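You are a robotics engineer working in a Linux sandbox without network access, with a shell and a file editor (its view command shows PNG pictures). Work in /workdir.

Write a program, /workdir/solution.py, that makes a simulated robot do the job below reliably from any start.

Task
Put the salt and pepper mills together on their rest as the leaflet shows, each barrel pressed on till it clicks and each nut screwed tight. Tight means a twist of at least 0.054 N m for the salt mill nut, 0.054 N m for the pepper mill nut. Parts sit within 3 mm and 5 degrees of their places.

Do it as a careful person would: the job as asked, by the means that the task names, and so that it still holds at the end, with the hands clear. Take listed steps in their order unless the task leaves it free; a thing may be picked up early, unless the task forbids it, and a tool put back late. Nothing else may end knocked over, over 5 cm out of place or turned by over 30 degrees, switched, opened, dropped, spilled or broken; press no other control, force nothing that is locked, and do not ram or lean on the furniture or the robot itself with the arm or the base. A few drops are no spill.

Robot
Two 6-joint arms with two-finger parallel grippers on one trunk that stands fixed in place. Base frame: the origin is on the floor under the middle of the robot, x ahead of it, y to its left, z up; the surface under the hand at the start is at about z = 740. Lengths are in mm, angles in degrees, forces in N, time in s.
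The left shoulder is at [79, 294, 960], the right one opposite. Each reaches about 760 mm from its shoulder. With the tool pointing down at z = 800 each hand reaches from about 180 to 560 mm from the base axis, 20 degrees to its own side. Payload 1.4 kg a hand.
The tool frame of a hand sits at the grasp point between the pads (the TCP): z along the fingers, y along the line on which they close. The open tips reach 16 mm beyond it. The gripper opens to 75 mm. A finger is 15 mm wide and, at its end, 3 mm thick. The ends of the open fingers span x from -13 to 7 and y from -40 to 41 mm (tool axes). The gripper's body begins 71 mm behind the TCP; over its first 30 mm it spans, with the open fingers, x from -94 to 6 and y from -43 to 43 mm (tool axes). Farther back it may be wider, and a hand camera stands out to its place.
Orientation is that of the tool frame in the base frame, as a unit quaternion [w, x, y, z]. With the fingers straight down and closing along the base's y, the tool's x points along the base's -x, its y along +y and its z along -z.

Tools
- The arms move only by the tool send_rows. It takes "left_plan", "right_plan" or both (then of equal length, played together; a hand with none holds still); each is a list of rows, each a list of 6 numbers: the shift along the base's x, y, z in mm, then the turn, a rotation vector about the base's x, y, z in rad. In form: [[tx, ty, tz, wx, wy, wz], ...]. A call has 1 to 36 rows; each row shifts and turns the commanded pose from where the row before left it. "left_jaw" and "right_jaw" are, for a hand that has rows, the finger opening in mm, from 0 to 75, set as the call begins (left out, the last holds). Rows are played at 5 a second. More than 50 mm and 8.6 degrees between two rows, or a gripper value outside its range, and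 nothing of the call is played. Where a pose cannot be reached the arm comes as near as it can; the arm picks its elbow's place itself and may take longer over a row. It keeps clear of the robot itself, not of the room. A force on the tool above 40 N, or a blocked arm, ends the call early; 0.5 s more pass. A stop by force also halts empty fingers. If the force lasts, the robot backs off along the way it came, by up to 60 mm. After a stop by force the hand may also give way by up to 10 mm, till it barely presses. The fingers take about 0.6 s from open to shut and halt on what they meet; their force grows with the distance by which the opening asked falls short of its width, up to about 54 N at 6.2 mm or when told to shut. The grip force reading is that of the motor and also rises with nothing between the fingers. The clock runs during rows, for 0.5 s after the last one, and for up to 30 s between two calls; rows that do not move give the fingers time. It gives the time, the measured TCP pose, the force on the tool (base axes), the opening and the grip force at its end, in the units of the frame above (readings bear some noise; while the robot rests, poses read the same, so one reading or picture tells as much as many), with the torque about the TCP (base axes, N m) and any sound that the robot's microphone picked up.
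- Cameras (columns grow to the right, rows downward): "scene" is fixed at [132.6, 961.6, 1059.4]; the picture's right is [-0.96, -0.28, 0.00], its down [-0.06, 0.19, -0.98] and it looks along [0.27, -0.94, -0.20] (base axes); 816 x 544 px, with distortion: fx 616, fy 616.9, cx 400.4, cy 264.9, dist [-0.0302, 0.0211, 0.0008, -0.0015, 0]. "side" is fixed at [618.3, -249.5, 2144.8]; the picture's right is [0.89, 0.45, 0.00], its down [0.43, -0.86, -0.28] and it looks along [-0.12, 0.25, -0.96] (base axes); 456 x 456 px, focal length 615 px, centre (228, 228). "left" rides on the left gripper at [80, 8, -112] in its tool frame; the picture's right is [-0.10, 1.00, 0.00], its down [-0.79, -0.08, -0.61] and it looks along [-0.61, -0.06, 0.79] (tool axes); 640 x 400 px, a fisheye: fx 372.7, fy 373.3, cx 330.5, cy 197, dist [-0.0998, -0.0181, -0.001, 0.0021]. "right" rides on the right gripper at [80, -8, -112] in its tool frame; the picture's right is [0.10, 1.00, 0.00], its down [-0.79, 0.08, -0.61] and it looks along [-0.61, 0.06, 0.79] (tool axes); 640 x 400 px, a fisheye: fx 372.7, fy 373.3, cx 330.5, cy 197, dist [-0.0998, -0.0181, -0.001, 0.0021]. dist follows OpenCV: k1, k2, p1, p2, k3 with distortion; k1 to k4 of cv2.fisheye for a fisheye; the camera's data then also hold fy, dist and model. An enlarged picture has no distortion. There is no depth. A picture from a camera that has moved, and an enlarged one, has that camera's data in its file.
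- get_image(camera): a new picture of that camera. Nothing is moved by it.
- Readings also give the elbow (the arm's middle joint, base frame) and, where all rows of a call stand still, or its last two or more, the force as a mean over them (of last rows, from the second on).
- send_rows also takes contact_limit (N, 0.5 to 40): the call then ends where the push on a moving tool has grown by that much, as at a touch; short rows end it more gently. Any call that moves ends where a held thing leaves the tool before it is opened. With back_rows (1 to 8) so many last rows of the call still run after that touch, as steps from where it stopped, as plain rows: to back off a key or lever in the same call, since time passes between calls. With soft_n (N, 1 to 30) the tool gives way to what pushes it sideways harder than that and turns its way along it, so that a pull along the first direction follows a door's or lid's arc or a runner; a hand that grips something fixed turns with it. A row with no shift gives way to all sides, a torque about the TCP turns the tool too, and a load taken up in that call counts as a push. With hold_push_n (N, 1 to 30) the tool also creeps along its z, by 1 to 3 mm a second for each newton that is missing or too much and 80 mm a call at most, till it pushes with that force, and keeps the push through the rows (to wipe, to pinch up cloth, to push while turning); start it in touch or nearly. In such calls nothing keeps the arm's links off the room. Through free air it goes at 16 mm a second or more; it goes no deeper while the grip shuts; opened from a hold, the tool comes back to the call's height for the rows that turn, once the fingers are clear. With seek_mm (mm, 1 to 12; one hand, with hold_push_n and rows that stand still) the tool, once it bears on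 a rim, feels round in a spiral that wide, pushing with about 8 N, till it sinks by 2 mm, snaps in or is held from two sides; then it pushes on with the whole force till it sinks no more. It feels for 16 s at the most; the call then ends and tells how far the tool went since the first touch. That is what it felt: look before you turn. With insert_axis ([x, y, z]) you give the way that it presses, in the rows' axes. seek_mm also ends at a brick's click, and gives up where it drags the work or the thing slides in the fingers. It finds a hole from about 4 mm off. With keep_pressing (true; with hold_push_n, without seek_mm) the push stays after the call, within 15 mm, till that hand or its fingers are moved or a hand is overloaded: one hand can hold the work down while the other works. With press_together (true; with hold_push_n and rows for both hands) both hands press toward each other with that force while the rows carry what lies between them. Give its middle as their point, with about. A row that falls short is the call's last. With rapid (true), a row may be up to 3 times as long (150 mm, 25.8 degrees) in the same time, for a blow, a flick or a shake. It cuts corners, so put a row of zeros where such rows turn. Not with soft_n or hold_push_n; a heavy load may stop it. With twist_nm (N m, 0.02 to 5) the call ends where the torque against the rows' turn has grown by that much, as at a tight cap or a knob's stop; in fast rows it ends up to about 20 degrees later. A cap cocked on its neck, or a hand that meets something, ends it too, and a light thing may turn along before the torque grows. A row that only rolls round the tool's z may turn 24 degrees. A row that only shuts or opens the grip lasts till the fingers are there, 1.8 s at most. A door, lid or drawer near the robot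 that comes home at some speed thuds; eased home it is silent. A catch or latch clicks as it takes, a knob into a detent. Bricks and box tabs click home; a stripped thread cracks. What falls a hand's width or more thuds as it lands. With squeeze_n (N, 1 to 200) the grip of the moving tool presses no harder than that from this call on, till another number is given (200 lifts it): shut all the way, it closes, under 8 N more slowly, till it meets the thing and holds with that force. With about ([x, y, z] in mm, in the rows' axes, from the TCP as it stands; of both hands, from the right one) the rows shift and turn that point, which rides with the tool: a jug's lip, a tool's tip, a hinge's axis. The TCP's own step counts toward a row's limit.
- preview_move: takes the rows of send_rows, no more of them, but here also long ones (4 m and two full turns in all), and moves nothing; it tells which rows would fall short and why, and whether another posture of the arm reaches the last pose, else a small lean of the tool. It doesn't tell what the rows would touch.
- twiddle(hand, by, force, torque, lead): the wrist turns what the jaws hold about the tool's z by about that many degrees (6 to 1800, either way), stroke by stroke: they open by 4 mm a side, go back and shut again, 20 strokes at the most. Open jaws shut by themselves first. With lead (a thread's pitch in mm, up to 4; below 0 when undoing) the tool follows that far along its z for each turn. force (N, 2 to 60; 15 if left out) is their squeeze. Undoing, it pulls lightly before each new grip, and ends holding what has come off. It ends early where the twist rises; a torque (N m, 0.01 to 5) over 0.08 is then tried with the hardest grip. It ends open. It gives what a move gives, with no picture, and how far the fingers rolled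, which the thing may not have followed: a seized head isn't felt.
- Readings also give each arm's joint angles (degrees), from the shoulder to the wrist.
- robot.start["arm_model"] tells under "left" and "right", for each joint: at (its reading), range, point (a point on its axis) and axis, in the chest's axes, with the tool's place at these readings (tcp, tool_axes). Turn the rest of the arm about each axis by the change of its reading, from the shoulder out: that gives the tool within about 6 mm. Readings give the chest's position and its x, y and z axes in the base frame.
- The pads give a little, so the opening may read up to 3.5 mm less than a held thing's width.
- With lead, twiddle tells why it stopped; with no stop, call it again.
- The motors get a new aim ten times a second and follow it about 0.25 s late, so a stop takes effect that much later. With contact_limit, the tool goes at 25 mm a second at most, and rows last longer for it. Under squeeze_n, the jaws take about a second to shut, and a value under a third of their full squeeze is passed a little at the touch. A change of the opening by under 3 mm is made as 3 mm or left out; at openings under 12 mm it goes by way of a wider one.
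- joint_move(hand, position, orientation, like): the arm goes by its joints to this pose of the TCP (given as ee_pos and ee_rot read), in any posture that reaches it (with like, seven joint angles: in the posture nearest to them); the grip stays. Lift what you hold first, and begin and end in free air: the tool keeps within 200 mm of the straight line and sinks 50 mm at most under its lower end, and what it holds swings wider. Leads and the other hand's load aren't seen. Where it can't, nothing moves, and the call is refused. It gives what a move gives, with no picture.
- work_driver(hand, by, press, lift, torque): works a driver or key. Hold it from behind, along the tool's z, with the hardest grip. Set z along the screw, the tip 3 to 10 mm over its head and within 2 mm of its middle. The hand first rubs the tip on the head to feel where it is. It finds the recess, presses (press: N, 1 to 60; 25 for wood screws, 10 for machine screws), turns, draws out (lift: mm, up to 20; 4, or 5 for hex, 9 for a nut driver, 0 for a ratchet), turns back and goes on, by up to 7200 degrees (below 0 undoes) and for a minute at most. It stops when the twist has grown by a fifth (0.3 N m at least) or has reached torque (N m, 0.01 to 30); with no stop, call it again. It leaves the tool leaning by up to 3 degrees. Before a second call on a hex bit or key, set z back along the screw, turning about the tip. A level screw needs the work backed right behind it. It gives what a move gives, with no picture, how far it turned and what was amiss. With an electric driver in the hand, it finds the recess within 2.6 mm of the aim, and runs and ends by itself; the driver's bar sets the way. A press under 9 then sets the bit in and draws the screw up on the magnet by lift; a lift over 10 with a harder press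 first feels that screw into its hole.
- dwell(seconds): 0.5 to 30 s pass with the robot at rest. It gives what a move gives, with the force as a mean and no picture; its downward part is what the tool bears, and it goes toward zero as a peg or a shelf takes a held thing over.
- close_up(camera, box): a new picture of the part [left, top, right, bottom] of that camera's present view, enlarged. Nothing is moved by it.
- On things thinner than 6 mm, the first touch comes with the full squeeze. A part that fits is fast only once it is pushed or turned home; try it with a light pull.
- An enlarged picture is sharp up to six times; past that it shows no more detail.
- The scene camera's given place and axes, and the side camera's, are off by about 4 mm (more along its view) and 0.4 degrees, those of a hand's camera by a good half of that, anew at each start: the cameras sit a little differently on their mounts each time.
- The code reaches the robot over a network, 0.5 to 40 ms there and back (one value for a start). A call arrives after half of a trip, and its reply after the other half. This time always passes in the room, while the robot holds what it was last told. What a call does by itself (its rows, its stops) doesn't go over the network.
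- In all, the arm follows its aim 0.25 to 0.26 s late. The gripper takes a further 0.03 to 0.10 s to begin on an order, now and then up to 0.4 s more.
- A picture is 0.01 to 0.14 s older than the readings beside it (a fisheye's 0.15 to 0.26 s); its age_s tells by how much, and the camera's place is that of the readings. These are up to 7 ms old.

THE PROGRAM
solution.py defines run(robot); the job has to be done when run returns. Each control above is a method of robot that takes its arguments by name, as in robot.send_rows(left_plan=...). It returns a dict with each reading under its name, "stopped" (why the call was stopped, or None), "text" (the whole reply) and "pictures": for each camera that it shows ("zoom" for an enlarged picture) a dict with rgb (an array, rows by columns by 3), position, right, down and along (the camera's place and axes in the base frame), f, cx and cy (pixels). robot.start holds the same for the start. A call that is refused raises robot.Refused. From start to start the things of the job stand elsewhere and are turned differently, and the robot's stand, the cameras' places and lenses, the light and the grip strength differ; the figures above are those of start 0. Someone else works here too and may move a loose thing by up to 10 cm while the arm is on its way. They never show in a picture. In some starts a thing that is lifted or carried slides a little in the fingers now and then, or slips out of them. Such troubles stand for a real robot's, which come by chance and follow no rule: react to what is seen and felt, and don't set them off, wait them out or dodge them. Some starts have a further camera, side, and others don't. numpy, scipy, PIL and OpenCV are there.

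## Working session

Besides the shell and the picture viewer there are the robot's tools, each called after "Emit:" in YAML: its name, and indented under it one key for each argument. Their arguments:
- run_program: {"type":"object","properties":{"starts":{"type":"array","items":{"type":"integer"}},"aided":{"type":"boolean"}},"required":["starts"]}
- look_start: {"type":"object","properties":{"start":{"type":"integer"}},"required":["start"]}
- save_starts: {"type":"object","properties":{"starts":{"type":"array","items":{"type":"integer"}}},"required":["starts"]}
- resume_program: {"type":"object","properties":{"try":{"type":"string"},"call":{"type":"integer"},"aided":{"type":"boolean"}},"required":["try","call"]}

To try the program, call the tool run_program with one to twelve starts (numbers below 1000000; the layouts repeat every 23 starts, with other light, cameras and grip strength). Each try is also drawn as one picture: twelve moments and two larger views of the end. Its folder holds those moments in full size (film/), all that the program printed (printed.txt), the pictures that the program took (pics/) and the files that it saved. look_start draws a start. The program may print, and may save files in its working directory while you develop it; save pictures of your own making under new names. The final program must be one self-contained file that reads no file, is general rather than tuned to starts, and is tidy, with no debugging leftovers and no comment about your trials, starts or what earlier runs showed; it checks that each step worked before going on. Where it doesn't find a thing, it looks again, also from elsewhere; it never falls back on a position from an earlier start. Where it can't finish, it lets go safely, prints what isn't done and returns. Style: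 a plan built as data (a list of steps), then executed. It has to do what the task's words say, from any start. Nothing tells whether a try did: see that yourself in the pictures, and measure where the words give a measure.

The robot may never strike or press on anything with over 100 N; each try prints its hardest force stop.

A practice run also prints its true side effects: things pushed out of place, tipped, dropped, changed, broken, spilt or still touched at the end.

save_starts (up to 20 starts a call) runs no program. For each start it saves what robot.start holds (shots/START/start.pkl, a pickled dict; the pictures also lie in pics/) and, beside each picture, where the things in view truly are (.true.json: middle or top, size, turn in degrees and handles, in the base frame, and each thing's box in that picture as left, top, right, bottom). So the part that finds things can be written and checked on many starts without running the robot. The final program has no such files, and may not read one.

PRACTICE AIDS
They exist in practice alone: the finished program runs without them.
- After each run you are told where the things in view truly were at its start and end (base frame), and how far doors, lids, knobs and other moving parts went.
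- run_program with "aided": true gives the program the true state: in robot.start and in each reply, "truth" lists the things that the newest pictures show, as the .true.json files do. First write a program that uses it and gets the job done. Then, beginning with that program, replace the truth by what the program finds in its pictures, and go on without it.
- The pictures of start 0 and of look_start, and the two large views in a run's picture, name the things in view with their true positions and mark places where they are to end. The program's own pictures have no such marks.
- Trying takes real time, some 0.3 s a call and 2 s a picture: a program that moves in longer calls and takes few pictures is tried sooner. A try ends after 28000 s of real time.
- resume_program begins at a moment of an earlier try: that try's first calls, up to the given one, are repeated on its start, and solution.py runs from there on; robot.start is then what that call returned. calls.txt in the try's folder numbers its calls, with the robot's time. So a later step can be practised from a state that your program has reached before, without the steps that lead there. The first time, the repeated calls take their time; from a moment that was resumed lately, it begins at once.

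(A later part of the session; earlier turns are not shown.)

```bash
cd /workdir; cat m/h_job.py | head -420
```

```text
from g_planner import *


# ---------------------------------------------------------------- the work

SURVEY = [(x, y, pitch) for y, order in ((120, 1), (370, -1))
          for x, pitch in ((280, -10), (390, 2), (470, 15), (500, 28))[::order]]
LOOK_ABOVE = 22
LAG, TOUCH = 3.5, 3.0
ON_FLATS = 6.6
FIRST_STROKE, NUT_JAW, OVER_NUT = 90 * DEG, 42, 22
TIGHT, SURE_TWIST = 54, 130
ATTEMPTS = 14


def first_stroke(centre):
    """The motions of the hand in the stroke that starts a nut on its thread."""
    return swung(centre, -FIRST_STROKE * np.array([1, 2, 3]) / 3)


class Mill:
    def __init__(self, name, x):
        self.name, self.recess = name, shift(x, 9.5, 13)
        self.parts, self.presses = {}, 0
        self.clicked = self.latched = self.snug = self.tight = False


class Job:
    def __init__(self, robot):
        belief, self.troubles = Belief(), (Trouble, robot.Refused, np.linalg.LinAlgError)
        self.arms = [Arm(robot, belief, side) for side in ('right', 'left')]
        self.arms[0].other, self.arms[1].other = self.arms[::-1]
        self.scene = Scene(belief, self.arms)
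        self.planner = Planner(self.scene, self.arms)
        self.mills = {'salt': Mill('salt', -50), 'pepper': Mill('pepper', 50)}
        self.calibrated = self.looked_over = False

    @property
    def rest(self):
        return next(thing for thing in self.scene.things + self.scene.lost if thing.kind == 'rest')

    # -- getting about

    def travel(self, arm, T, jaw=None):
        """Goes to the pose once the other arm is out of the way."""
        if not arm.other.parked and not arm.other.held:
            try:
                self.park(arm.other)
            except NoPath:
                self.park(arm)
                self.park(arm.other)
        self.go(arm, T, jaw)

    def go(self, arm, T, jaw=None):
        """Goes to the pose. The fingers are set as it leaves or, if they have no room there, as it arrives."""
        jaw = None if jaw == arm.jaw else jaw
        late = jaw is not None and min(self.planner.room(arm, arm.hand.pose, opening) for opening in (jaw, arm.opening)) < 10
        corners, paces = self.planner.route(arm, T, arm.opening if late or jaw is None else jaw)
        arm.drop_trim()
        arm.move(corners, paces, 0 if late else 2, jaw=None if late else jaw)
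        if late:
            arm.hold(3, jaw=jaw)
        arm.rebase(0.5)

    def park(self, arm):
        self.go(arm, parking(arm.side))
        arm.parked = True

    # -- finding the things

    def sees(self, arm, thing):
        """Looks at a thing, and farther round if it is not just where it is believed to be."""
        if self.scene.look([arm], thing) != [GONE]:
            return True
        around = np.concatenate([thing.corners + 25 * step for step in np.r_[np.eye(3), -np.eye(3)]])
        return self.scene.look([arm], thing, frame=around, doubt=3) == [THERE]

    def see(self, arm, thing):
        """Looks at a thing that has to be there. If it is gone, it or what it stands in is lost."""
        if self.sees(arm, thing):
            return
        if thing is not arm.held:
            carried_off = isinstance(thing.parent, Thing) and thing.parent.kind == 'holder' and not self.sees(arm, thing.parent)
            self.lose(thing.parent if carried_off else thing)
        raise Trouble(f'the {thing.kind} is not where it should be')

    def lose(self, thing):
        self.unseat(thing)
        self.scene.lose(thing)

    def survey_poses(self):
        views = []
        for arm, (x, y, pitch) in itertools.product(self.arms, SURVEY):
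            back, lean = grid([0, 15, 30], [0, 4, 8, 12]).T
            poses = shift(x - back, -y * SIDES[arm.side], 970) @ tool_turn(0, (pitch + lean) * DEG)
            views.append((arm, poses[arm.reaches(poses).argmax()]))
        return views

    def view_of(self, point, distance, aside=0.0):
        """The arm and its pose that see the point best, from this far aside of straight on."""
        options = []
        for arm in self.arms:
            bearing = np.arctan2(*(point - shoulder(arm.side))[1::-1])
            cost, T = self.planner.vantage(arm, point, distance, bearing + aside, 15 * DEG)
            options.append((cost + arm.parked, arm, T))
        return min(options, key=lambda option: option[0])[1:]

    def views_round(self, place):
        """Views of the table that begin with the place and then spread from it."""
        place = np.r_[place[:2], TABLE]
        spots = grid([300, 480, 660], np.arange(-440, 441, 220), [TABLE])
        yield self.view_of(place, 340)
        yield self.view_of(place, 340, 50 * DEG * np.sign(place[1]))
        for aside in (0, -45 * DEG):
            for spot in sorted(spots, key=lambda spot: np.linalg.norm(spot - place)):
                yield self.view_of(spot, 360, aside * np.sign(spot[1] + 1))

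    def seek(self, thing):
        """Finds a lost thing again: in the mill over which it was lost, or else on the table."""
        last = thing.centre
        for mill in self.mills.values():
            if thing.kind in PARTS and thing.kind not in mill.parts and self.on_mill(mill, last):
                self.scene.add(thing.kind, None, thing.pose, thing.doubt, thing.doubt)
                self.seat(mill, thing)
                arm, T = self.view_of(thing.centre, 200)
                self.travel(arm, T, 75)
                if self.sees(arm, thing) and max(thing.supports, default=0) > 0.5:
                    return
                self.lose(thing)
        restings = [(thing.kind, resting) for resting in thing.shape.restings]
        for count, (arm, T) in enumerate(self.views_round(last)):
            self.travel(arm, T, 75)
            self.scene.scan(arm, restings, 0.55 if count < 17 else 0.42)
            if thing not in self.scene.lost:
                thing.doubt = thing.doubt + thing.shape.round * spread(3, 3, 3, 4, 4, 0)
                return
        raise Hopeless(f'the {thing.kind} cannot be found again')

    def has_rest(self):
        return bool(self.scene.of_kind('rest'))

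    def find_rest(self):
        for arm in self.arms:
            self.go(arm, shift(300, -300 * SIDES[arm.side], 980) @ tool_turn(0, 0), 75)
            self.scene.see_fingers(arm)
        near_first = sorted(self.survey_poses(), key=lambda view: (abs(view[1][1, 3]), abs(view[1][0, 3] - 380) // 60))
        for arm, T in itertools.chain(near_first, self.views_round(np.array([450, 0]))):
            self.travel(arm, T)
            self.scene.scan(arm, [('rest', np.eye(4))], 0.6)
            if self.has_rest():
                return
        raise Hopeless('the rest is not found')

    def calibrate(self):
        """Each hand looks at the rest from three sides, which shows how its arm truly stands."""
        for arm in sorted(self.arms, key=lambda arm: arm.parked):
            bearing = np.arctan2(*(self.rest.centre - shoulder(arm.side))[1::-1])
            for yaw, pitch in ((-35, 20), (0, 0), (35, 20)):
                self.travel(arm, self.planner.vantage(arm, self.rest.centre, 330, bearing + yaw * DEG, pitch * DEG)[1])
                self.see(arm, self.rest)
            self.scene.see_fingers(arm)
        self.calibrated = True

    def missing(self):
        """The kinds of which too few are known beyond doubt."""
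        return [kind for kind, count in COUNTS.items()
                if sum(max(thing.supports, default=0) > (kind != 'shaft') * 0.55 for thing in self.scene.of_kind(kind)) < count]

    def find_parts(self):
        for arm, T in sorted(self.survey_poses(), key=lambda view: view[0].parked):
            self.travel(arm, T)
            self.scene.scan(arm, USUAL_RESTINGS)
        for arm, T in itertools.islice(self.views_round(np.array([450, 0])), 2, None):
            if not self.missing():
                break
            self.travel(arm, T)
            self.scene.scan(arm, [(kind, resting) for kind in self.missing() for resting in SHAPES[kind].restings])
        note('things', self)
        for kind, count in COUNTS.items():
            found = sorted(self.scene.of_kind(kind), key=lambda thing: -np.mean(thing.supports or [0]))
            if len(found) < count:
                raise Hopeless(f'a {kind} is not found')
            self.scene.decoys += found[count:]
        self.scene.things = [thing for thing in self.scene.things if thing not in self.scene.decoys]
        self.planner.take_stock()
        self.scene.sorting = False

    def choose_part(self, mill, kind):
        """The part of this kind that belongs to the mill: the paler one is the salt mill's."""
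        pair = sorted(self.scene.of_kind(kind), key=lambda thing: thing.tone)
        free = [thing for thing in pair if all(thing is not other.parts.get(kind) for other in self.mills.values())]
        return mill.parts.get(kind) or free[-1 if mill.name == 'salt' else 0]

    # -- taking and setting down

    def come_down_on(self, arm, part, grasp):
        """Puts the open fingers round the part; False if that has to be planned anew."""
        planned = part.keyed_pose @ grasp
        width = max(PARTS[part.kind].width, 52 * (part.kind == 'barrel'))
        self.travel(arm, shift(z=HOVER) @ planned, self.planner.roomiest(arm, planned, width, [part]))
        self.see(arm, part)
        turn = heading(inverse(part.pose) @ planned @ inverse(grasp))
        if part.kind in ('ring', 'shaft'):
            turn += wrap(part.key - turn, part.shape.key_period)
        grasp = spin(2, turn) @ grasp
        change = step_between(planned, part.pose @ grasp)
        if np.linalg.norm(change[:3]) > 6 or np.linalg.norm(change[3:]) > 10 * DEG:
            return False
        arm.glide(shift(z=14) @ part.pose @ grasp)
        arm.rebase()
        self.see(arm, part)
        arm.glide(shift(z=3) @ part.pose @ grasp, 6)
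        arm.rebase()
        arm.play([arm.joints(part.pose @ grasp)])
        arm.settle(part.pose @ grasp)
        return True

    def grip(self, arm, part):
        """Takes the part; False if the fingers have met the corners of a standing shaft, and have to come anew."""
        arm.shut(32)
        note('grip', arm, part)
        if not arm.has(part):
            self.lose(part)
            raise Trouble(f'the {part.kind} is not between the fingers')
        if part.kind == 'shaft' and arm.opening < ON_FLATS:
            part.feel_key(arm.hand.pose[:3, 1])
        elif part.kind == 'shaft' and tilt(part.pose) < 25 * DEG and not part.key_felt:
            part.feel_key((spin(2, np.pi / 4) @ arm.hand.pose)[:3, 1])
            self.let_go(arm)
            return False
        self.unseat(part)
        part.hang_on(arm.hand)
        at_pads = inverse(part.local) @ shift(*GRIP_POINT)
        part.loosen(turned(at_pads, spread(0.5, 3, 0.3, 2, 0.7, 0.7)))
        for along in (-8, 8):
            part.confine(arm.hand, (at_pads[2, 3] + along) * UP, 1, 0, 0.15)
        part.doubt = turned(at_pads, spread(2.5, 0.3, 2.5, 1, 5, 1)) + spread(0, 0, 14 * (part.kind == 'shaft'), 0, 0, 0)
        arm.held = part
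        return True

    def lift(self, arm):
        """Raises the held part straight up, till it is clear of what it stood in or on."""
        part = arm.held
        own, others = skins([part]), skins(thing for thing in self.scene.things if thing is not part)
        under = others[cdist(others[:, :2], np.r_[own, [part.centre]][:, :2]).min(1) < 10]
        clear = max(under[:, 2].max(initial=0) + 14, TABLE + 28)
        for _ in range(5):
            rise = clear - skins([part])[:, 2].min()
            if rise < 2:
                return
            T = shift(z=rise + 3) @ arm.hand.pose
            if arm.reaches(T):
                arm.glide(T, 8)
            else:
                arm.move(self.planner.way_up(arm, arm.hand.pose, T[2, 3], 0), 8)
            arm.rebase()
        raise Trouble(f'the {part.kind} does not come up')

    def let_go(self, arm):
        arm.relax()
        arm.open(self.planner.roomiest(arm, arm.hand.pose, arm.opening))
        arm.held = None

    @staticmethod
    def back_off(arm, height):
        """Raises the open hand by the height, or by as much of it as it reaches."""
        poses = shift(z=height * np.array([1, 0.7, 0.4])) @ arm.hand.pose
        for T in poses[arm.reaches(poses)][:1]:
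            arm.glide(T, 10)

    def lower(self, arm, pose_at, entry, bottom):
        """Lowers the held part, steering it until it is at the entry; True if it meets something above the bottom.

        pose_at(height) is the part's way. It is counted in heights above the place where the part belongs.
        Where the part stays behind, the hand pushes rather than asks for more, since a soft arm would stray sideways.
        """
        part, pauses, push = arm.held, 0, 0.0
        height = asked = self.height(part, pose_at)
        while height > bottom:
            off = np.linalg.norm((part.pose[:3, 3] - pose_at(height)[:3, 3])[:2])
            far = entry - height > 16 and asked - max(bottom, 0) > 20 and not push
            if push:
                asked = height - LAG
            elif height > entry + 0.5 and off > np.interp(height - entry, (4, 10, 12), (1.1, 2.5, 99)) and pauses < 6:
                pauses += 1
            else:
                asked = max(bottom, 0) + 10 if far else min(asked, height + 1) - (2.5 if height < entry + 9 else 5)
            if far:
                arm.glide(pose_at(asked) @ inverse(part.local), contact_limit=9)
            else:
                arm.play([arm.joints(pose_at(asked) @ inverse(part.local), push, part.local[:3, 3])])
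            before, height = height, self.height(part, pose_at)
            note('lower', arm, asked, pose_at(asked) @ inverse(part.local), push)
            if push >= TOUCH and before - height < 1:
                return True
            if height - asked > LAG - bool(push) and before - height < 1:
                push += 1
            else:
                if (height > entry + 0.5 or far) and not push:
                    arm.rebase(0.6, arm.joints(pose_at(height) @ inverse(part.local)))
                push = 0.0
        return False

    @staticmethod
    def height(part, pose_at):
        return part.pose[2, 3] - pose_at(0)[2, 3]

    def wiggle(self, arm, pose_at, twist):
        """Rubs the held part round on what it has met, turning it to and fro; True if it sinks."""
        part = arm.held
        start = self.height(part, pose_at)
        for size in (0.4, 0.7, 1):
            turns = np.linspace(0, 4 * np.pi, 17)[1:]
            path = [shift(*(5.5 * size * np.array([np.cos(a), np.sin(a)]))) @ pose_at(start - 2) @ spin(2, size * twist * np.sin(a / 2))
                    for a in turns]
            arm.play([arm.joints(T @ inverse(part.local), 1.5, part.local[:3, 3]) for T in [*path, pose_at(start - 2)]])
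            note('wiggle', arm, start, self.height(part, pose_at))
            if self.height(part, pose_at) < start - 2:
                return True
        return False

    def set_down(self, arm, T):
        part = arm.held
        self.travel(arm, shift(z=HOVER) @ T @ inverse(part.local))
        self.sees(arm, part)
        arm.glide(shift(z=12) @ T @ inverse(part.local))
        arm.rebase()
        self.lower(arm, lambda height: shift(z=height) @ T, 5, -1)
        self.let_go(arm)
        T = self.scene.laid(part.kind, part.pose)
        part.reset(None, T, lying(T, 2, 2))
        part.doubt = lying(T, 8, 6)
        if tilt(T) > 0.1:
            part.forget_key()
        self.back_off(arm, HOVER)
        self.see(arm, part)

    def put_aside(self, arm):
        """Sets the held part down at the free place that is easiest to reach; if need be, just as it is held."""
        part = arm.held
        self.lift(arm)
        as_held = shift(*-part.centre[:2], -skins([part])[:, 2].min()) @ part.keyed_pose
        for poses in (None, [as_held]):
            options = [self.planner.best_turn(arm, stop) for stop in self.planner.free_places(part, poses)]
            cost, *choice = min(options, key=lambda option: option[0], default=[np.inf])
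            if np.isfinite(cost):
                return self.set_down(arm, choice[1])
        raise Trouble(f'no place is found to set the {part.kind} down')

    def empty_hands(self, but=None):
        for arm in self.arms:
            if arm.held not in (None, but):
                self.put_aside(arm)

    # -- building the mills

    def seat_pose(self, mill, kind):
        """Where the part belongs, turned as its key asks."""
        guide = {'ring': 'foot', 'head': 'shaft'}.get(kind)
        T = self.rest.pose @ mill.recess @ shift(z=PARTS[kind].seat)
        return shift(*T[:3, 3]) @ spin(2, heading(mill.parts[guide].keyed_pose) if guide else 0.0)

    def on_mill(self, mill, point):
        return np.linalg.norm((point - self.seat_pose(mill, 'foot')[:3, 3])[:2]) < 40

    def standing(self, mill):
        return [self.rest, *mill.parts.values()]

    @staticmethod
    def approach(kind):
        """The height above its seat at which the part is brought over the mill."""
        return LOOK_ABOVE + {'foot': RECESS, 'shaft': SHAPES['foot'].height}.get(kind, SHAFT_TIP) - PARTS[kind].seat

    def goal(self, mill, kind):
        handling, T = PARTS[kind], self.seat_pose(mill, kind)
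        onward = np.zeros(len(TURNS))
        motions = shift(z=np.array([0.5, 1]) * (self.approach(kind) + 10 - handling.slides))
        if kind in ('ring', 'head'):
            onward[np.abs(wrap(BEARINGS[0], SHAPES[kind].key_period)) > 0.01] = np.inf
        if kind == 'foot':
            out = min((T[:3, 3] - shoulder(side) for side in SIDES), key=np.linalg.norm)
            onward = (wrap(BEARINGS[0] - np.arctan2(out[1], out[0]), np.pi) / (40 * DEG)) ** 2
        if kind == 'nut':
            motions = [motions[-1], *first_stroke(T[:3, 3])]
        return Place(shift(z=handling.slides) @ T, motions, self.standing(mill), onward)

    def on_axis(self, mill, part, guide, turn, height):
        """The upright pose of the part at a height above its seat, on the axis of the guide."""
        seat = self.seat_pose(mill, part.kind)
        axis = self.rest.pose @ mill.recess if guide == 'rest' else mill.parts[guide].pose
        place = axis[:3, 3] + axis[:3, 2] * (seat[2, 3] + height - axis[2, 3]) / axis[2, 2]
        if part.kind in ('ring', 'head'):
            turn += wrap(heading(seat) - part.key - turn, part.shape.key_period)
        return shift(*place) @ spin(2, turn)

    def watchers(self, arm, drop):
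        """Brings the idle hand, if it can, to where it sees the held part from the side and leaves it room to go down and turn."""
        idle, point = arm.other, arm.held.pose[:3, 3] - 10 * UP
        bearing = np.arctan2(*(point - shoulder(idle.side))[1::-1])
        way = shift(z=-drop * np.array([0, 0.5, 1])) @ arm.hand.pose
        with arm.stationed([*way, *(first_stroke(point) @ way[-1] if arm.held.kind == 'nut' else [])]):
            cost, T = self.planner.vantage(idle, point, 300, bearing, 40 * DEG, across=point - arm.camera.pose[:3, 3])
        note('watch', idle, cost, T, point, arm)
        if cost > 40:
            return []
        try:
            self.go(idle, T, 75)
        except NoPath:
            return []
        idle.hand.drift(1, 8)
        return [idle]

    def line_up(self, arm, watchers, mill, guide, turn, height):
        """Brings the held part over the guide, by pictures that show both."""
        part, below = arm.held, self.rest if guide == 'rest' else mill.parts[guide]
        for _ in range(3):
            around = carry(part.pose, box_corners((-28, -28, -42), (28, 28, min(55, part.shape.height))))
            for thing, seen in zip((part, below), self.scene.look([arm, *watchers], part, below, frame=around)):
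                if seen == GONE:
                    self.see(arm, thing)
```

```bash
cd /workdir; sed -n 420,770p m/h_job.py
```

```text
                    self.see(arm, thing)
            T = self.on_axis(mill, part, guide, turn, height) @ inverse(part.local)
            note('line_up', arm, T, part)
            miss = step_between(T @ part.local, part.pose)
            if np.linalg.norm(miss[:2]) < 2.5 and np.linalg.norm(miss[3:]) < 3 * DEG:
                return
            arm.glide(T, 4)
            arm.rebase(0.6)

    def insert(self, arm, mill, turn):
        part = arm.held
        entries, slides = PARTS[part.kind].entries, PARTS[part.kind].slides
        top = self.approach(part.kind)
        self.travel(arm, self.on_axis(mill, part, entries[0][1], turn, top + 6) @ inverse(part.local))
        if part.kind == 'foot':
            self.see(arm, self.rest)
        if part.kind in ('ring', 'barrel'):
            self.line_up(arm, [], mill, 'shaft', turn, top)
            arm.glide(self.on_axis(mill, part, 'foot', turn, entries[0][0] + 16) @ inverse(part.local), contact_limit=9)
            arm.rebase(0.6)
        watchers = self.watchers(arm, self.above_seat_held(mill, part))
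        arm.clicked = False
        for (entry, guide), (next_entry, next_guide) in itertools.pairwise([*entries, (None, None)]):
            height = max(self.above_seat_held(mill, part), entry + 9)
            self.line_up(arm, watchers, mill, guide, turn, min(top, height))

            def pose_at(height):
                return self.on_axis(mill, part, guide, turn, height)

            bottom = next_entry + 11 if next_guide else slides - 2.5 if part.kind == 'sleeve' else -1
            while self.lower(arm, pose_at, entry, bottom) and self.height(part, pose_at) > slides:
                on_loose_shaft = guide == 'shaft' and 'collar' not in mill.parts and self.height(part, pose_at) > entry - 5
                if on_loose_shaft or not self.wiggle(arm, pose_at, {'ring': 8 * DEG, 'head': 20 * DEG}.get(part.kind, 0)):
                    raise Trouble(f'the {part.kind} is held up {self.height(part, pose_at):.0f} mm above its seat')
        note('met', arm, self.height(part, pose_at))
        self.leave(arm, mill, self.height(part, pose_at))
        if self.scene.look([*watchers, arm], part) != [THERE]:
            self.see(arm, part)
        note('seated', self, mill, part)

    def leave(self, arm, mill, height):
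        """Leaves the held part in the mill, where it has come to this height above its seat. A nut is first started on its thread."""
        part, centre = arm.held, arm.held.pose[:3, 3]
        if part.kind == 'nut' and (height < 1.5 or np.hypot(*carry(inverse(mill.parts['head'].pose), centre[None])[0, :2]) > 4):
            raise Trouble('the nut has missed the shaft')
        mill.clicked |= part.kind == 'barrel' and arm.clicked
        self.seat(mill, part, max(height, 0) * (part.kind in ('barrel', 'nut')))
        arm.held = None
        if part.kind == 'nut':
            with suppress(Trouble):
                self.swing(arm, centre, arm.hand.pose, FIRST_STROKE, 3)
        self.let_go(arm)
        self.back_off(arm, 22)

    def seat(self, mill, part, height=0.0):
        """From now on the part is taken to be in the mill, at this height above its seat."""
        base = mill.parts.get('foot', self.rest)
        local = mill.recess if base is self.rest else shift(z=PARTS[part.kind].seat + height)
        local = local @ spin(2, heading(inverse(base.pose @ local) @ part.pose))
        play = 0.6 if base is self.rest else 0.3
        lean = 0.8 if part.kind == 'shaft' else 4 if part.kind == 'barrel' and not mill.clicked else 2
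        part.reset(base, local, spread(play, play, 0.5 + bool(height), 0.4, 0.4, 0))
        part.doubt = spread(play + 0.3, play + 0.3, 2 if part.kind == 'shaft' else 4, lean, lean, 0)
        mill.parts[part.kind] = part

    def unseat(self, part):
        for mill in self.mills.values():
            if mill.parts.get(part.kind) is part:
                del mill.parts[part.kind]

    def above_seat_held(self, mill, part):
        return part.pose[2, 3] - self.seat_pose(mill, part.kind)[2, 3]

    def above_seat(self, mill, kind):
        """How far the part was last seen above its seat; infinite if it is not on the mill's axis."""
        if kind not in mill.parts:
            return np.inf
        T = inverse(self.seat_pose(mill, kind)) @ mill.parts[kind].pose
        return T[2, 3] if np.hypot(*T[:2, 3]) < 4.5 and tilt(T) < (12 if kind == 'barrel' else 4.5) * DEG else np.inf

    def is_fitted(self, mill, kind):
        """Whether the part was seen in its place, or the next one has gone on over it."""
        mill, kinds = self.mills[mill], list(PARTS)
        covered = kind in mill.parts and any(later in mill.parts for later in kinds[kinds.index(kind) + 1:])
        return covered or self.above_seat(mill, kind) < (PARTS[kind].slides if kind in ('barrel', 'nut') else 2.4)

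    def fit_part(self, mill, kind):
        """Does one leg of a part's way: to the mill, or to a stop where it is taken anew."""
        mill = self.mills[mill]
        part, goal = self.choose_part(mill, kind), self.goal(mill, kind)
        self.empty_hands(but=part)
        arm = next((arm for arm in self.arms if arm.held), None)
        if arm is None:
            origin = Place(part.keyed_pose, [shift(z=HOVER)], [part.parent] if part.parent else [], None)
            if kind in mill.parts:
                origin = goal._replace(pose=part.keyed_pose)
            arm, grasp = self.planner.plan(part, origin, goal)
            if not (self.come_down_on(arm, part, grasp) and self.grip(arm, part)):
                return
        self.lift(arm)
        if not self.sees(arm, part):
            return self.put_aside(arm)
        place, T = self.planner.choose_place(arm, goal)
        if place is goal:
            self.insert(arm, mill, heading(T))
        else:
            self.set_down(arm, T)

    def press_barrel(self, mill):
        """Grips the barrel by its top, sets it upright and pushes it down till it clicks.

        One that clicks in askew is pressed once more; one that will not click is set onto its catches anew.
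        """
        mill = self.mills[mill]
        barrel, had_clicked = mill.parts['barrel'], mill.clicked
        self.empty_hands()

        def upright():
            height = 9 if mill.presses % 3 == 2 and not had_clicked else self.above_seat(mill, 'barrel')
            return self.on_axis(mill, barrel, 'foot', heading(barrel.pose), height)

        arm, grasp = self.planner.presser(barrel, upright(), self.standing(mill))
        if not self.come_down_on(arm, barrel, grasp) or not self.is_fitted(mill.name, 'barrel'):
            return
        arm.shut(200)
        if not arm.has(barrel):
            raise Trouble('the top of the barrel is not between the fingers')
        arm.clicked = False
        try:
            self.press(arm, upright() @ inverse(barrel.pose) @ arm.hand.pose)
        finally:
            mill.presses, mill.clicked, mill.latched = mill.presses + 1, had_clicked or arm.clicked, had_clicked
            self.seat(mill, barrel, 0 if mill.clicked else np.clip(self.above_seat(mill, 'barrel'), 0, 8))
        self.let_go(arm)
        self.back_off(arm, HOVER)
        self.see(arm, barrel)
        mill.clicked = self.above_seat(mill, 'barrel') < (3.5 if mill.clicked else 1.5)
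        mill.latched = mill.clicked and (had_clicked or tilt(barrel.pose) < 1.1 * DEG)
        note('seated', self, mill, barrel)

    @staticmethod
    def press(arm, T):
        """Pushes down from the pose, harder and harder till just after a click, and steers against straying sideways."""
        arm.glide(T, 3)
        steer = np.zeros(3)
        for push in range(2, 31, 2):
            clicked = arm.clicked
            arm.play([arm.joints(shift(*steer) @ T, push, np.zeros(3))])
            miss, lag = arm.miss(T), np.linalg.norm((arm.sent - arm.hand.pose)[:3, 3])
            note('press', push, miss, tw(step_between(T, arm.hand.pose))[3:], arm.wrench, 'lag', lag.round(), steer[:2])
            astray = np.hypot(*miss[:2])
            if clicked or astray > 7.5 or miss[2] < -16 or lag > 112:
                return
            steer[:2] -= unit(miss[:2]) * max(astray - 1.5, 0)

    @staticmethod
    def swing(arm, centre, T, angle, push):
        """Swings the hand from the pose T clockwise round the upright line through the centre, pushing down."""
        with suppress(Slip):
            arm.move([arm.joints(P, push) for P in swung(centre, np.linspace(0, -angle, 16)) @ T], 44, 1)

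    def stroke(self, arm, nut, on_nut, angle, squeeze):
        """Comes down on the nut, turns it and goes back to over it; gives the twist at the end of the turn in N mm."""
        centre = nut.pose[:3, 3]
        T = shift(*centre) @ on_nut
        arm.glide(T, 8)
        arm.settle(T)
        arm.shut(squeeze)
        if not arm.has(nut):
            raise Trouble('the nut is not between the fingers')
        self.swing(arm, centre, T, angle, 1.5)
        loaded, done = arm.wrench[5], heading(arm.hand.pose @ inverse(T))
        arm.open(NUT_JAW)
        twist = loaded - max(arm.wrench[5], 0)
        note('turned', f'sq {squeeze} by {-done / DEG:.0f} Mz {loaded:.0f} {arm.wrench[5]:.0f}', arm.miss(swung(centre, done) @ T), truth(centre, 4)[-260:] if STATE.get('truth') else '')
        arm.move([arm.joints(P) for P in shift(z=OVER_NUT) @ swung(centre, np.linspace(done, 0, 8)) @ T], 44)
        arm.rebase(0.5)
        return twist

    def run_down_nut(self, mill):
        """Screws the nut down onto the head while the other hand watches the gap close."""
        mill = self.mills[mill]
        head, nut = mill.parts['head'], mill.parts['nut']
        self.clear_hands()
        watcher, view, arm, T, angle = self.planner.two_hands(self.planner.side_views, nut, nut, self.standing(mill), 150 * DEG)
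        on_nut = shift(*-nut.pose[:3, 3]) @ T
        self.go(watcher, view, 75)
        self.see(watcher, head)
        self.go(arm, shift(z=OVER_NUT) @ T, NUT_JAW)
        self.see(arm, nut)
        least, in_vain = np.inf, 0.0
        while True:
            nut.loosen(spread(0.1, 0.1, 0.7, 0.1, 0.1, 0))
            if self.scene.look([watcher, arm], head, nut, doubt=0)[1] == GONE:
                self.see(arm, nut)
            gap = (inverse(head.pose) @ nut.pose)[2, 3] - head.shape.height
            note('gap', round(gap, 2))
            if gap < least - 0.3:
                least, in_vain = gap, 0.0
            if gap < 0.3 or in_vain > 400 * DEG:
                break
            self.stroke(arm, nut, on_nut, angle, 10)
            in_vain += angle
        if gap > 1.5:
            raise Trouble('the nut does not go down')
        mill.snug = True

    def reach_round(self, arm, head, T):
        """Puts the open fingers round the head from the side."""
        on_head = shift(*-head.pose[:3, 3]) @ T
        self.travel(arm, T @ shift(z=-BACK_OFF), 75)
        for back in (22, 0):
            self.see(arm, head)
            T = shift(*head.pose[:3, 3]) @ on_head @ shift(z=-back)
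            arm.glide(T, 6)
            arm.rebase()
        arm.settle(T, tolerance=0.8)

    def tighten_nut(self, mill):
        """One hand holds the head. The other turns the nut till it slips in the fingers, twice, at well over the twist asked for."""
        mill = self.mills[mill]
        head, nut = mill.parts['head'], mill.parts['nut']
        self.clear_hands()
        holder, hold, arm, T, angle = self.planner.two_hands(self.planner.side_grips, head, nut, self.standing(mill), 60 * DEG)
        on_nut = shift(*-nut.pose[:3, 3]) @ T
        self.reach_round(holder, head, hold)
        holder.shut(32)
        if not holder.has(head):
            raise Trouble('the head is not between the fingers')
        mill.parts['foot'].loosen(spread(0.4, 0.4, 0.1, 0.5, 0.5, 0))
        self.go(arm, shift(z=OVER_NUT) @ shift(*nut.pose[:3, 3]) @ on_nut, NUT_JAW)
        self.see(arm, nut)
        squeeze, twists = 24, []
        while not mill.tight and len(twists) < 20:
            twists.append(self.stroke(arm, nut, on_nut, angle, squeeze))
            mill.tight = len(twists) > 1 and min(twists[-2:]) > SURE_TWIST
            if twists[-1] <= SURE_TWIST:
                squeeze = min(squeeze + (9 if twists[-1] > TIGHT else 2), 54)
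            self.scene.look([arm], nut, doubt=0)
        self.park(arm)
        holder.open(75)
        holder.glide(holder.hand.pose @ shift(z=-BACK_OFF))
        mill.parts['foot'].loosen(spread(0.4, 0.4, 0.1, 0.5, 0.5, 0))
        self.see(holder, head)
        note('seated', self, mill, nut)

    def look_over(self):
        """A last look, which shows that both mills still stand as they were built."""
        for mill in self.mills.values():
            arm, T = self.view_of(mill.parts['head'].centre, 260)
            self.travel(arm, T, 75)
            for kind in ('head', 'nut'):
                self.see(arm, mill.parts[kind])
        self.looked_over = True

    # -- troubles

    def unload(self):
        """Takes the push off the hands and sees what they still hold. A loose part is lifted clear, anything else is let go."""
        for arm in self.arms:
            if not arm.parked:
                arm.relax(2)
                if arm.held and not arm.has(arm.held):
                    self.lose(arm.held)
                    arm.held = None
                if arm.held:
                    self.lift(arm)
                elif not arm.jaw:
                    self.let_go(arm)

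    def recover(self, afresh):
        """Unloads the hands and finds again what was lost. afresh asks that what is held be put aside, so that it is taken anew."""
        self.unload()
        if afresh or self.scene.lost:
            self.empty_hands()
        while self.scene.lost:
            self.seek(self.scene.lost[0])

    def clear_hands(self):
        self.empty_hands()
        lower = min(self.arms, key=lambda arm: arm.hand.pose[2, 3] + 1000 * arm.parked)
        if not lower.parked:
            self.travel(lower, parking(lower.side))
            lower.parked = True

    def withdraw(self):
        self.unload()
        self.clear_hands()

    def undone(self, plan):
        return [step for step in plan if not step.check(self, *step.arguments)]

    def work(self, plan):
        """Works at the first step that is not done, till all are; if one cannot be done, gives the reason."""
        tries, troubles, troubled, reason = Counter(), Counter(), False, None
        while self.undone(plan):
            step = self.undone(plan)[0]
            note('step', self, step, tries[step])
            if not tries[step]:
                reason, self.planner.shunned = 'it did not come out right', []
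            tries[step] += 1
            if tries[step] > ATTEMPTS:
                return reason
            try:
                if troubled:
                    self.recover(afresh=troubles[step] % 3 == 2 and 'shaft' not in step.arguments)
                    troubled = False
                    step = self.undone(plan)[0]
                step.action(self, *step.arguments)
            except Hopeless as end:
                return str(end)
            except self.troubles as trouble:
                note('TROUBLE', trouble)
                self.planner.shun_latest()
                reason, troubled = str(trouble), True
                troubles[step] += 1


Step = namedtuple('Step', 'words action check arguments')
FINISHES = {'barrel': [('press home', Job.press_barrel, lambda job, mill: job.mills[mill].latched)],
            'nut': [('screw down', Job.run_down_nut, lambda job, mill: job.mills[mill].snug),
                    ('tighten', Job.tighten_nut, lambda job, mill: job.mills[mill].tight)]}
PLAN = [Step('find the rest', Job.find_rest, Job.has_rest, ()),
        Step('calibrate the arms', Job.calibrate, lambda job: job.calibrated, ()),
        Step('find the parts', Job.find_parts, lambda job: not job.scene.sorting, ())]
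for kind, mill in itertools.product(PARTS, ('salt', 'pepper')):
    PLAN.append(Step(f"fit the {mill} mill's {kind}", Job.fit_part, Job.is_fitted, (mill, kind)))
    for verb, action, check in FINISHES.get(kind, []):
        PLAN.append(Step(f"{verb} the {mill} mill's {kind}", action, check, (mill,)))
PLAN.append(Step('look the mills over', Job.look_over, lambda job: job.looked_over, ()))
PLAN.append(Step('take the hands away', Job.withdraw, lambda job: all(arm.parked and not arm.held for arm in job.arms), ()))


def run(robot):
    job = Job(robot)
    reason = job.work(PLAN)
    if not reason:
        print('Both mills are put together.')
        return
    undone = job.undone(PLAN[:-1])
    job.scene.lost.clear()
    job.work(PLAN[-1:])
    print(f'Stopped because {reason}. Not done:', '; '.join(step.words for step in undone + job.undone(PLAN[-1:])))
```

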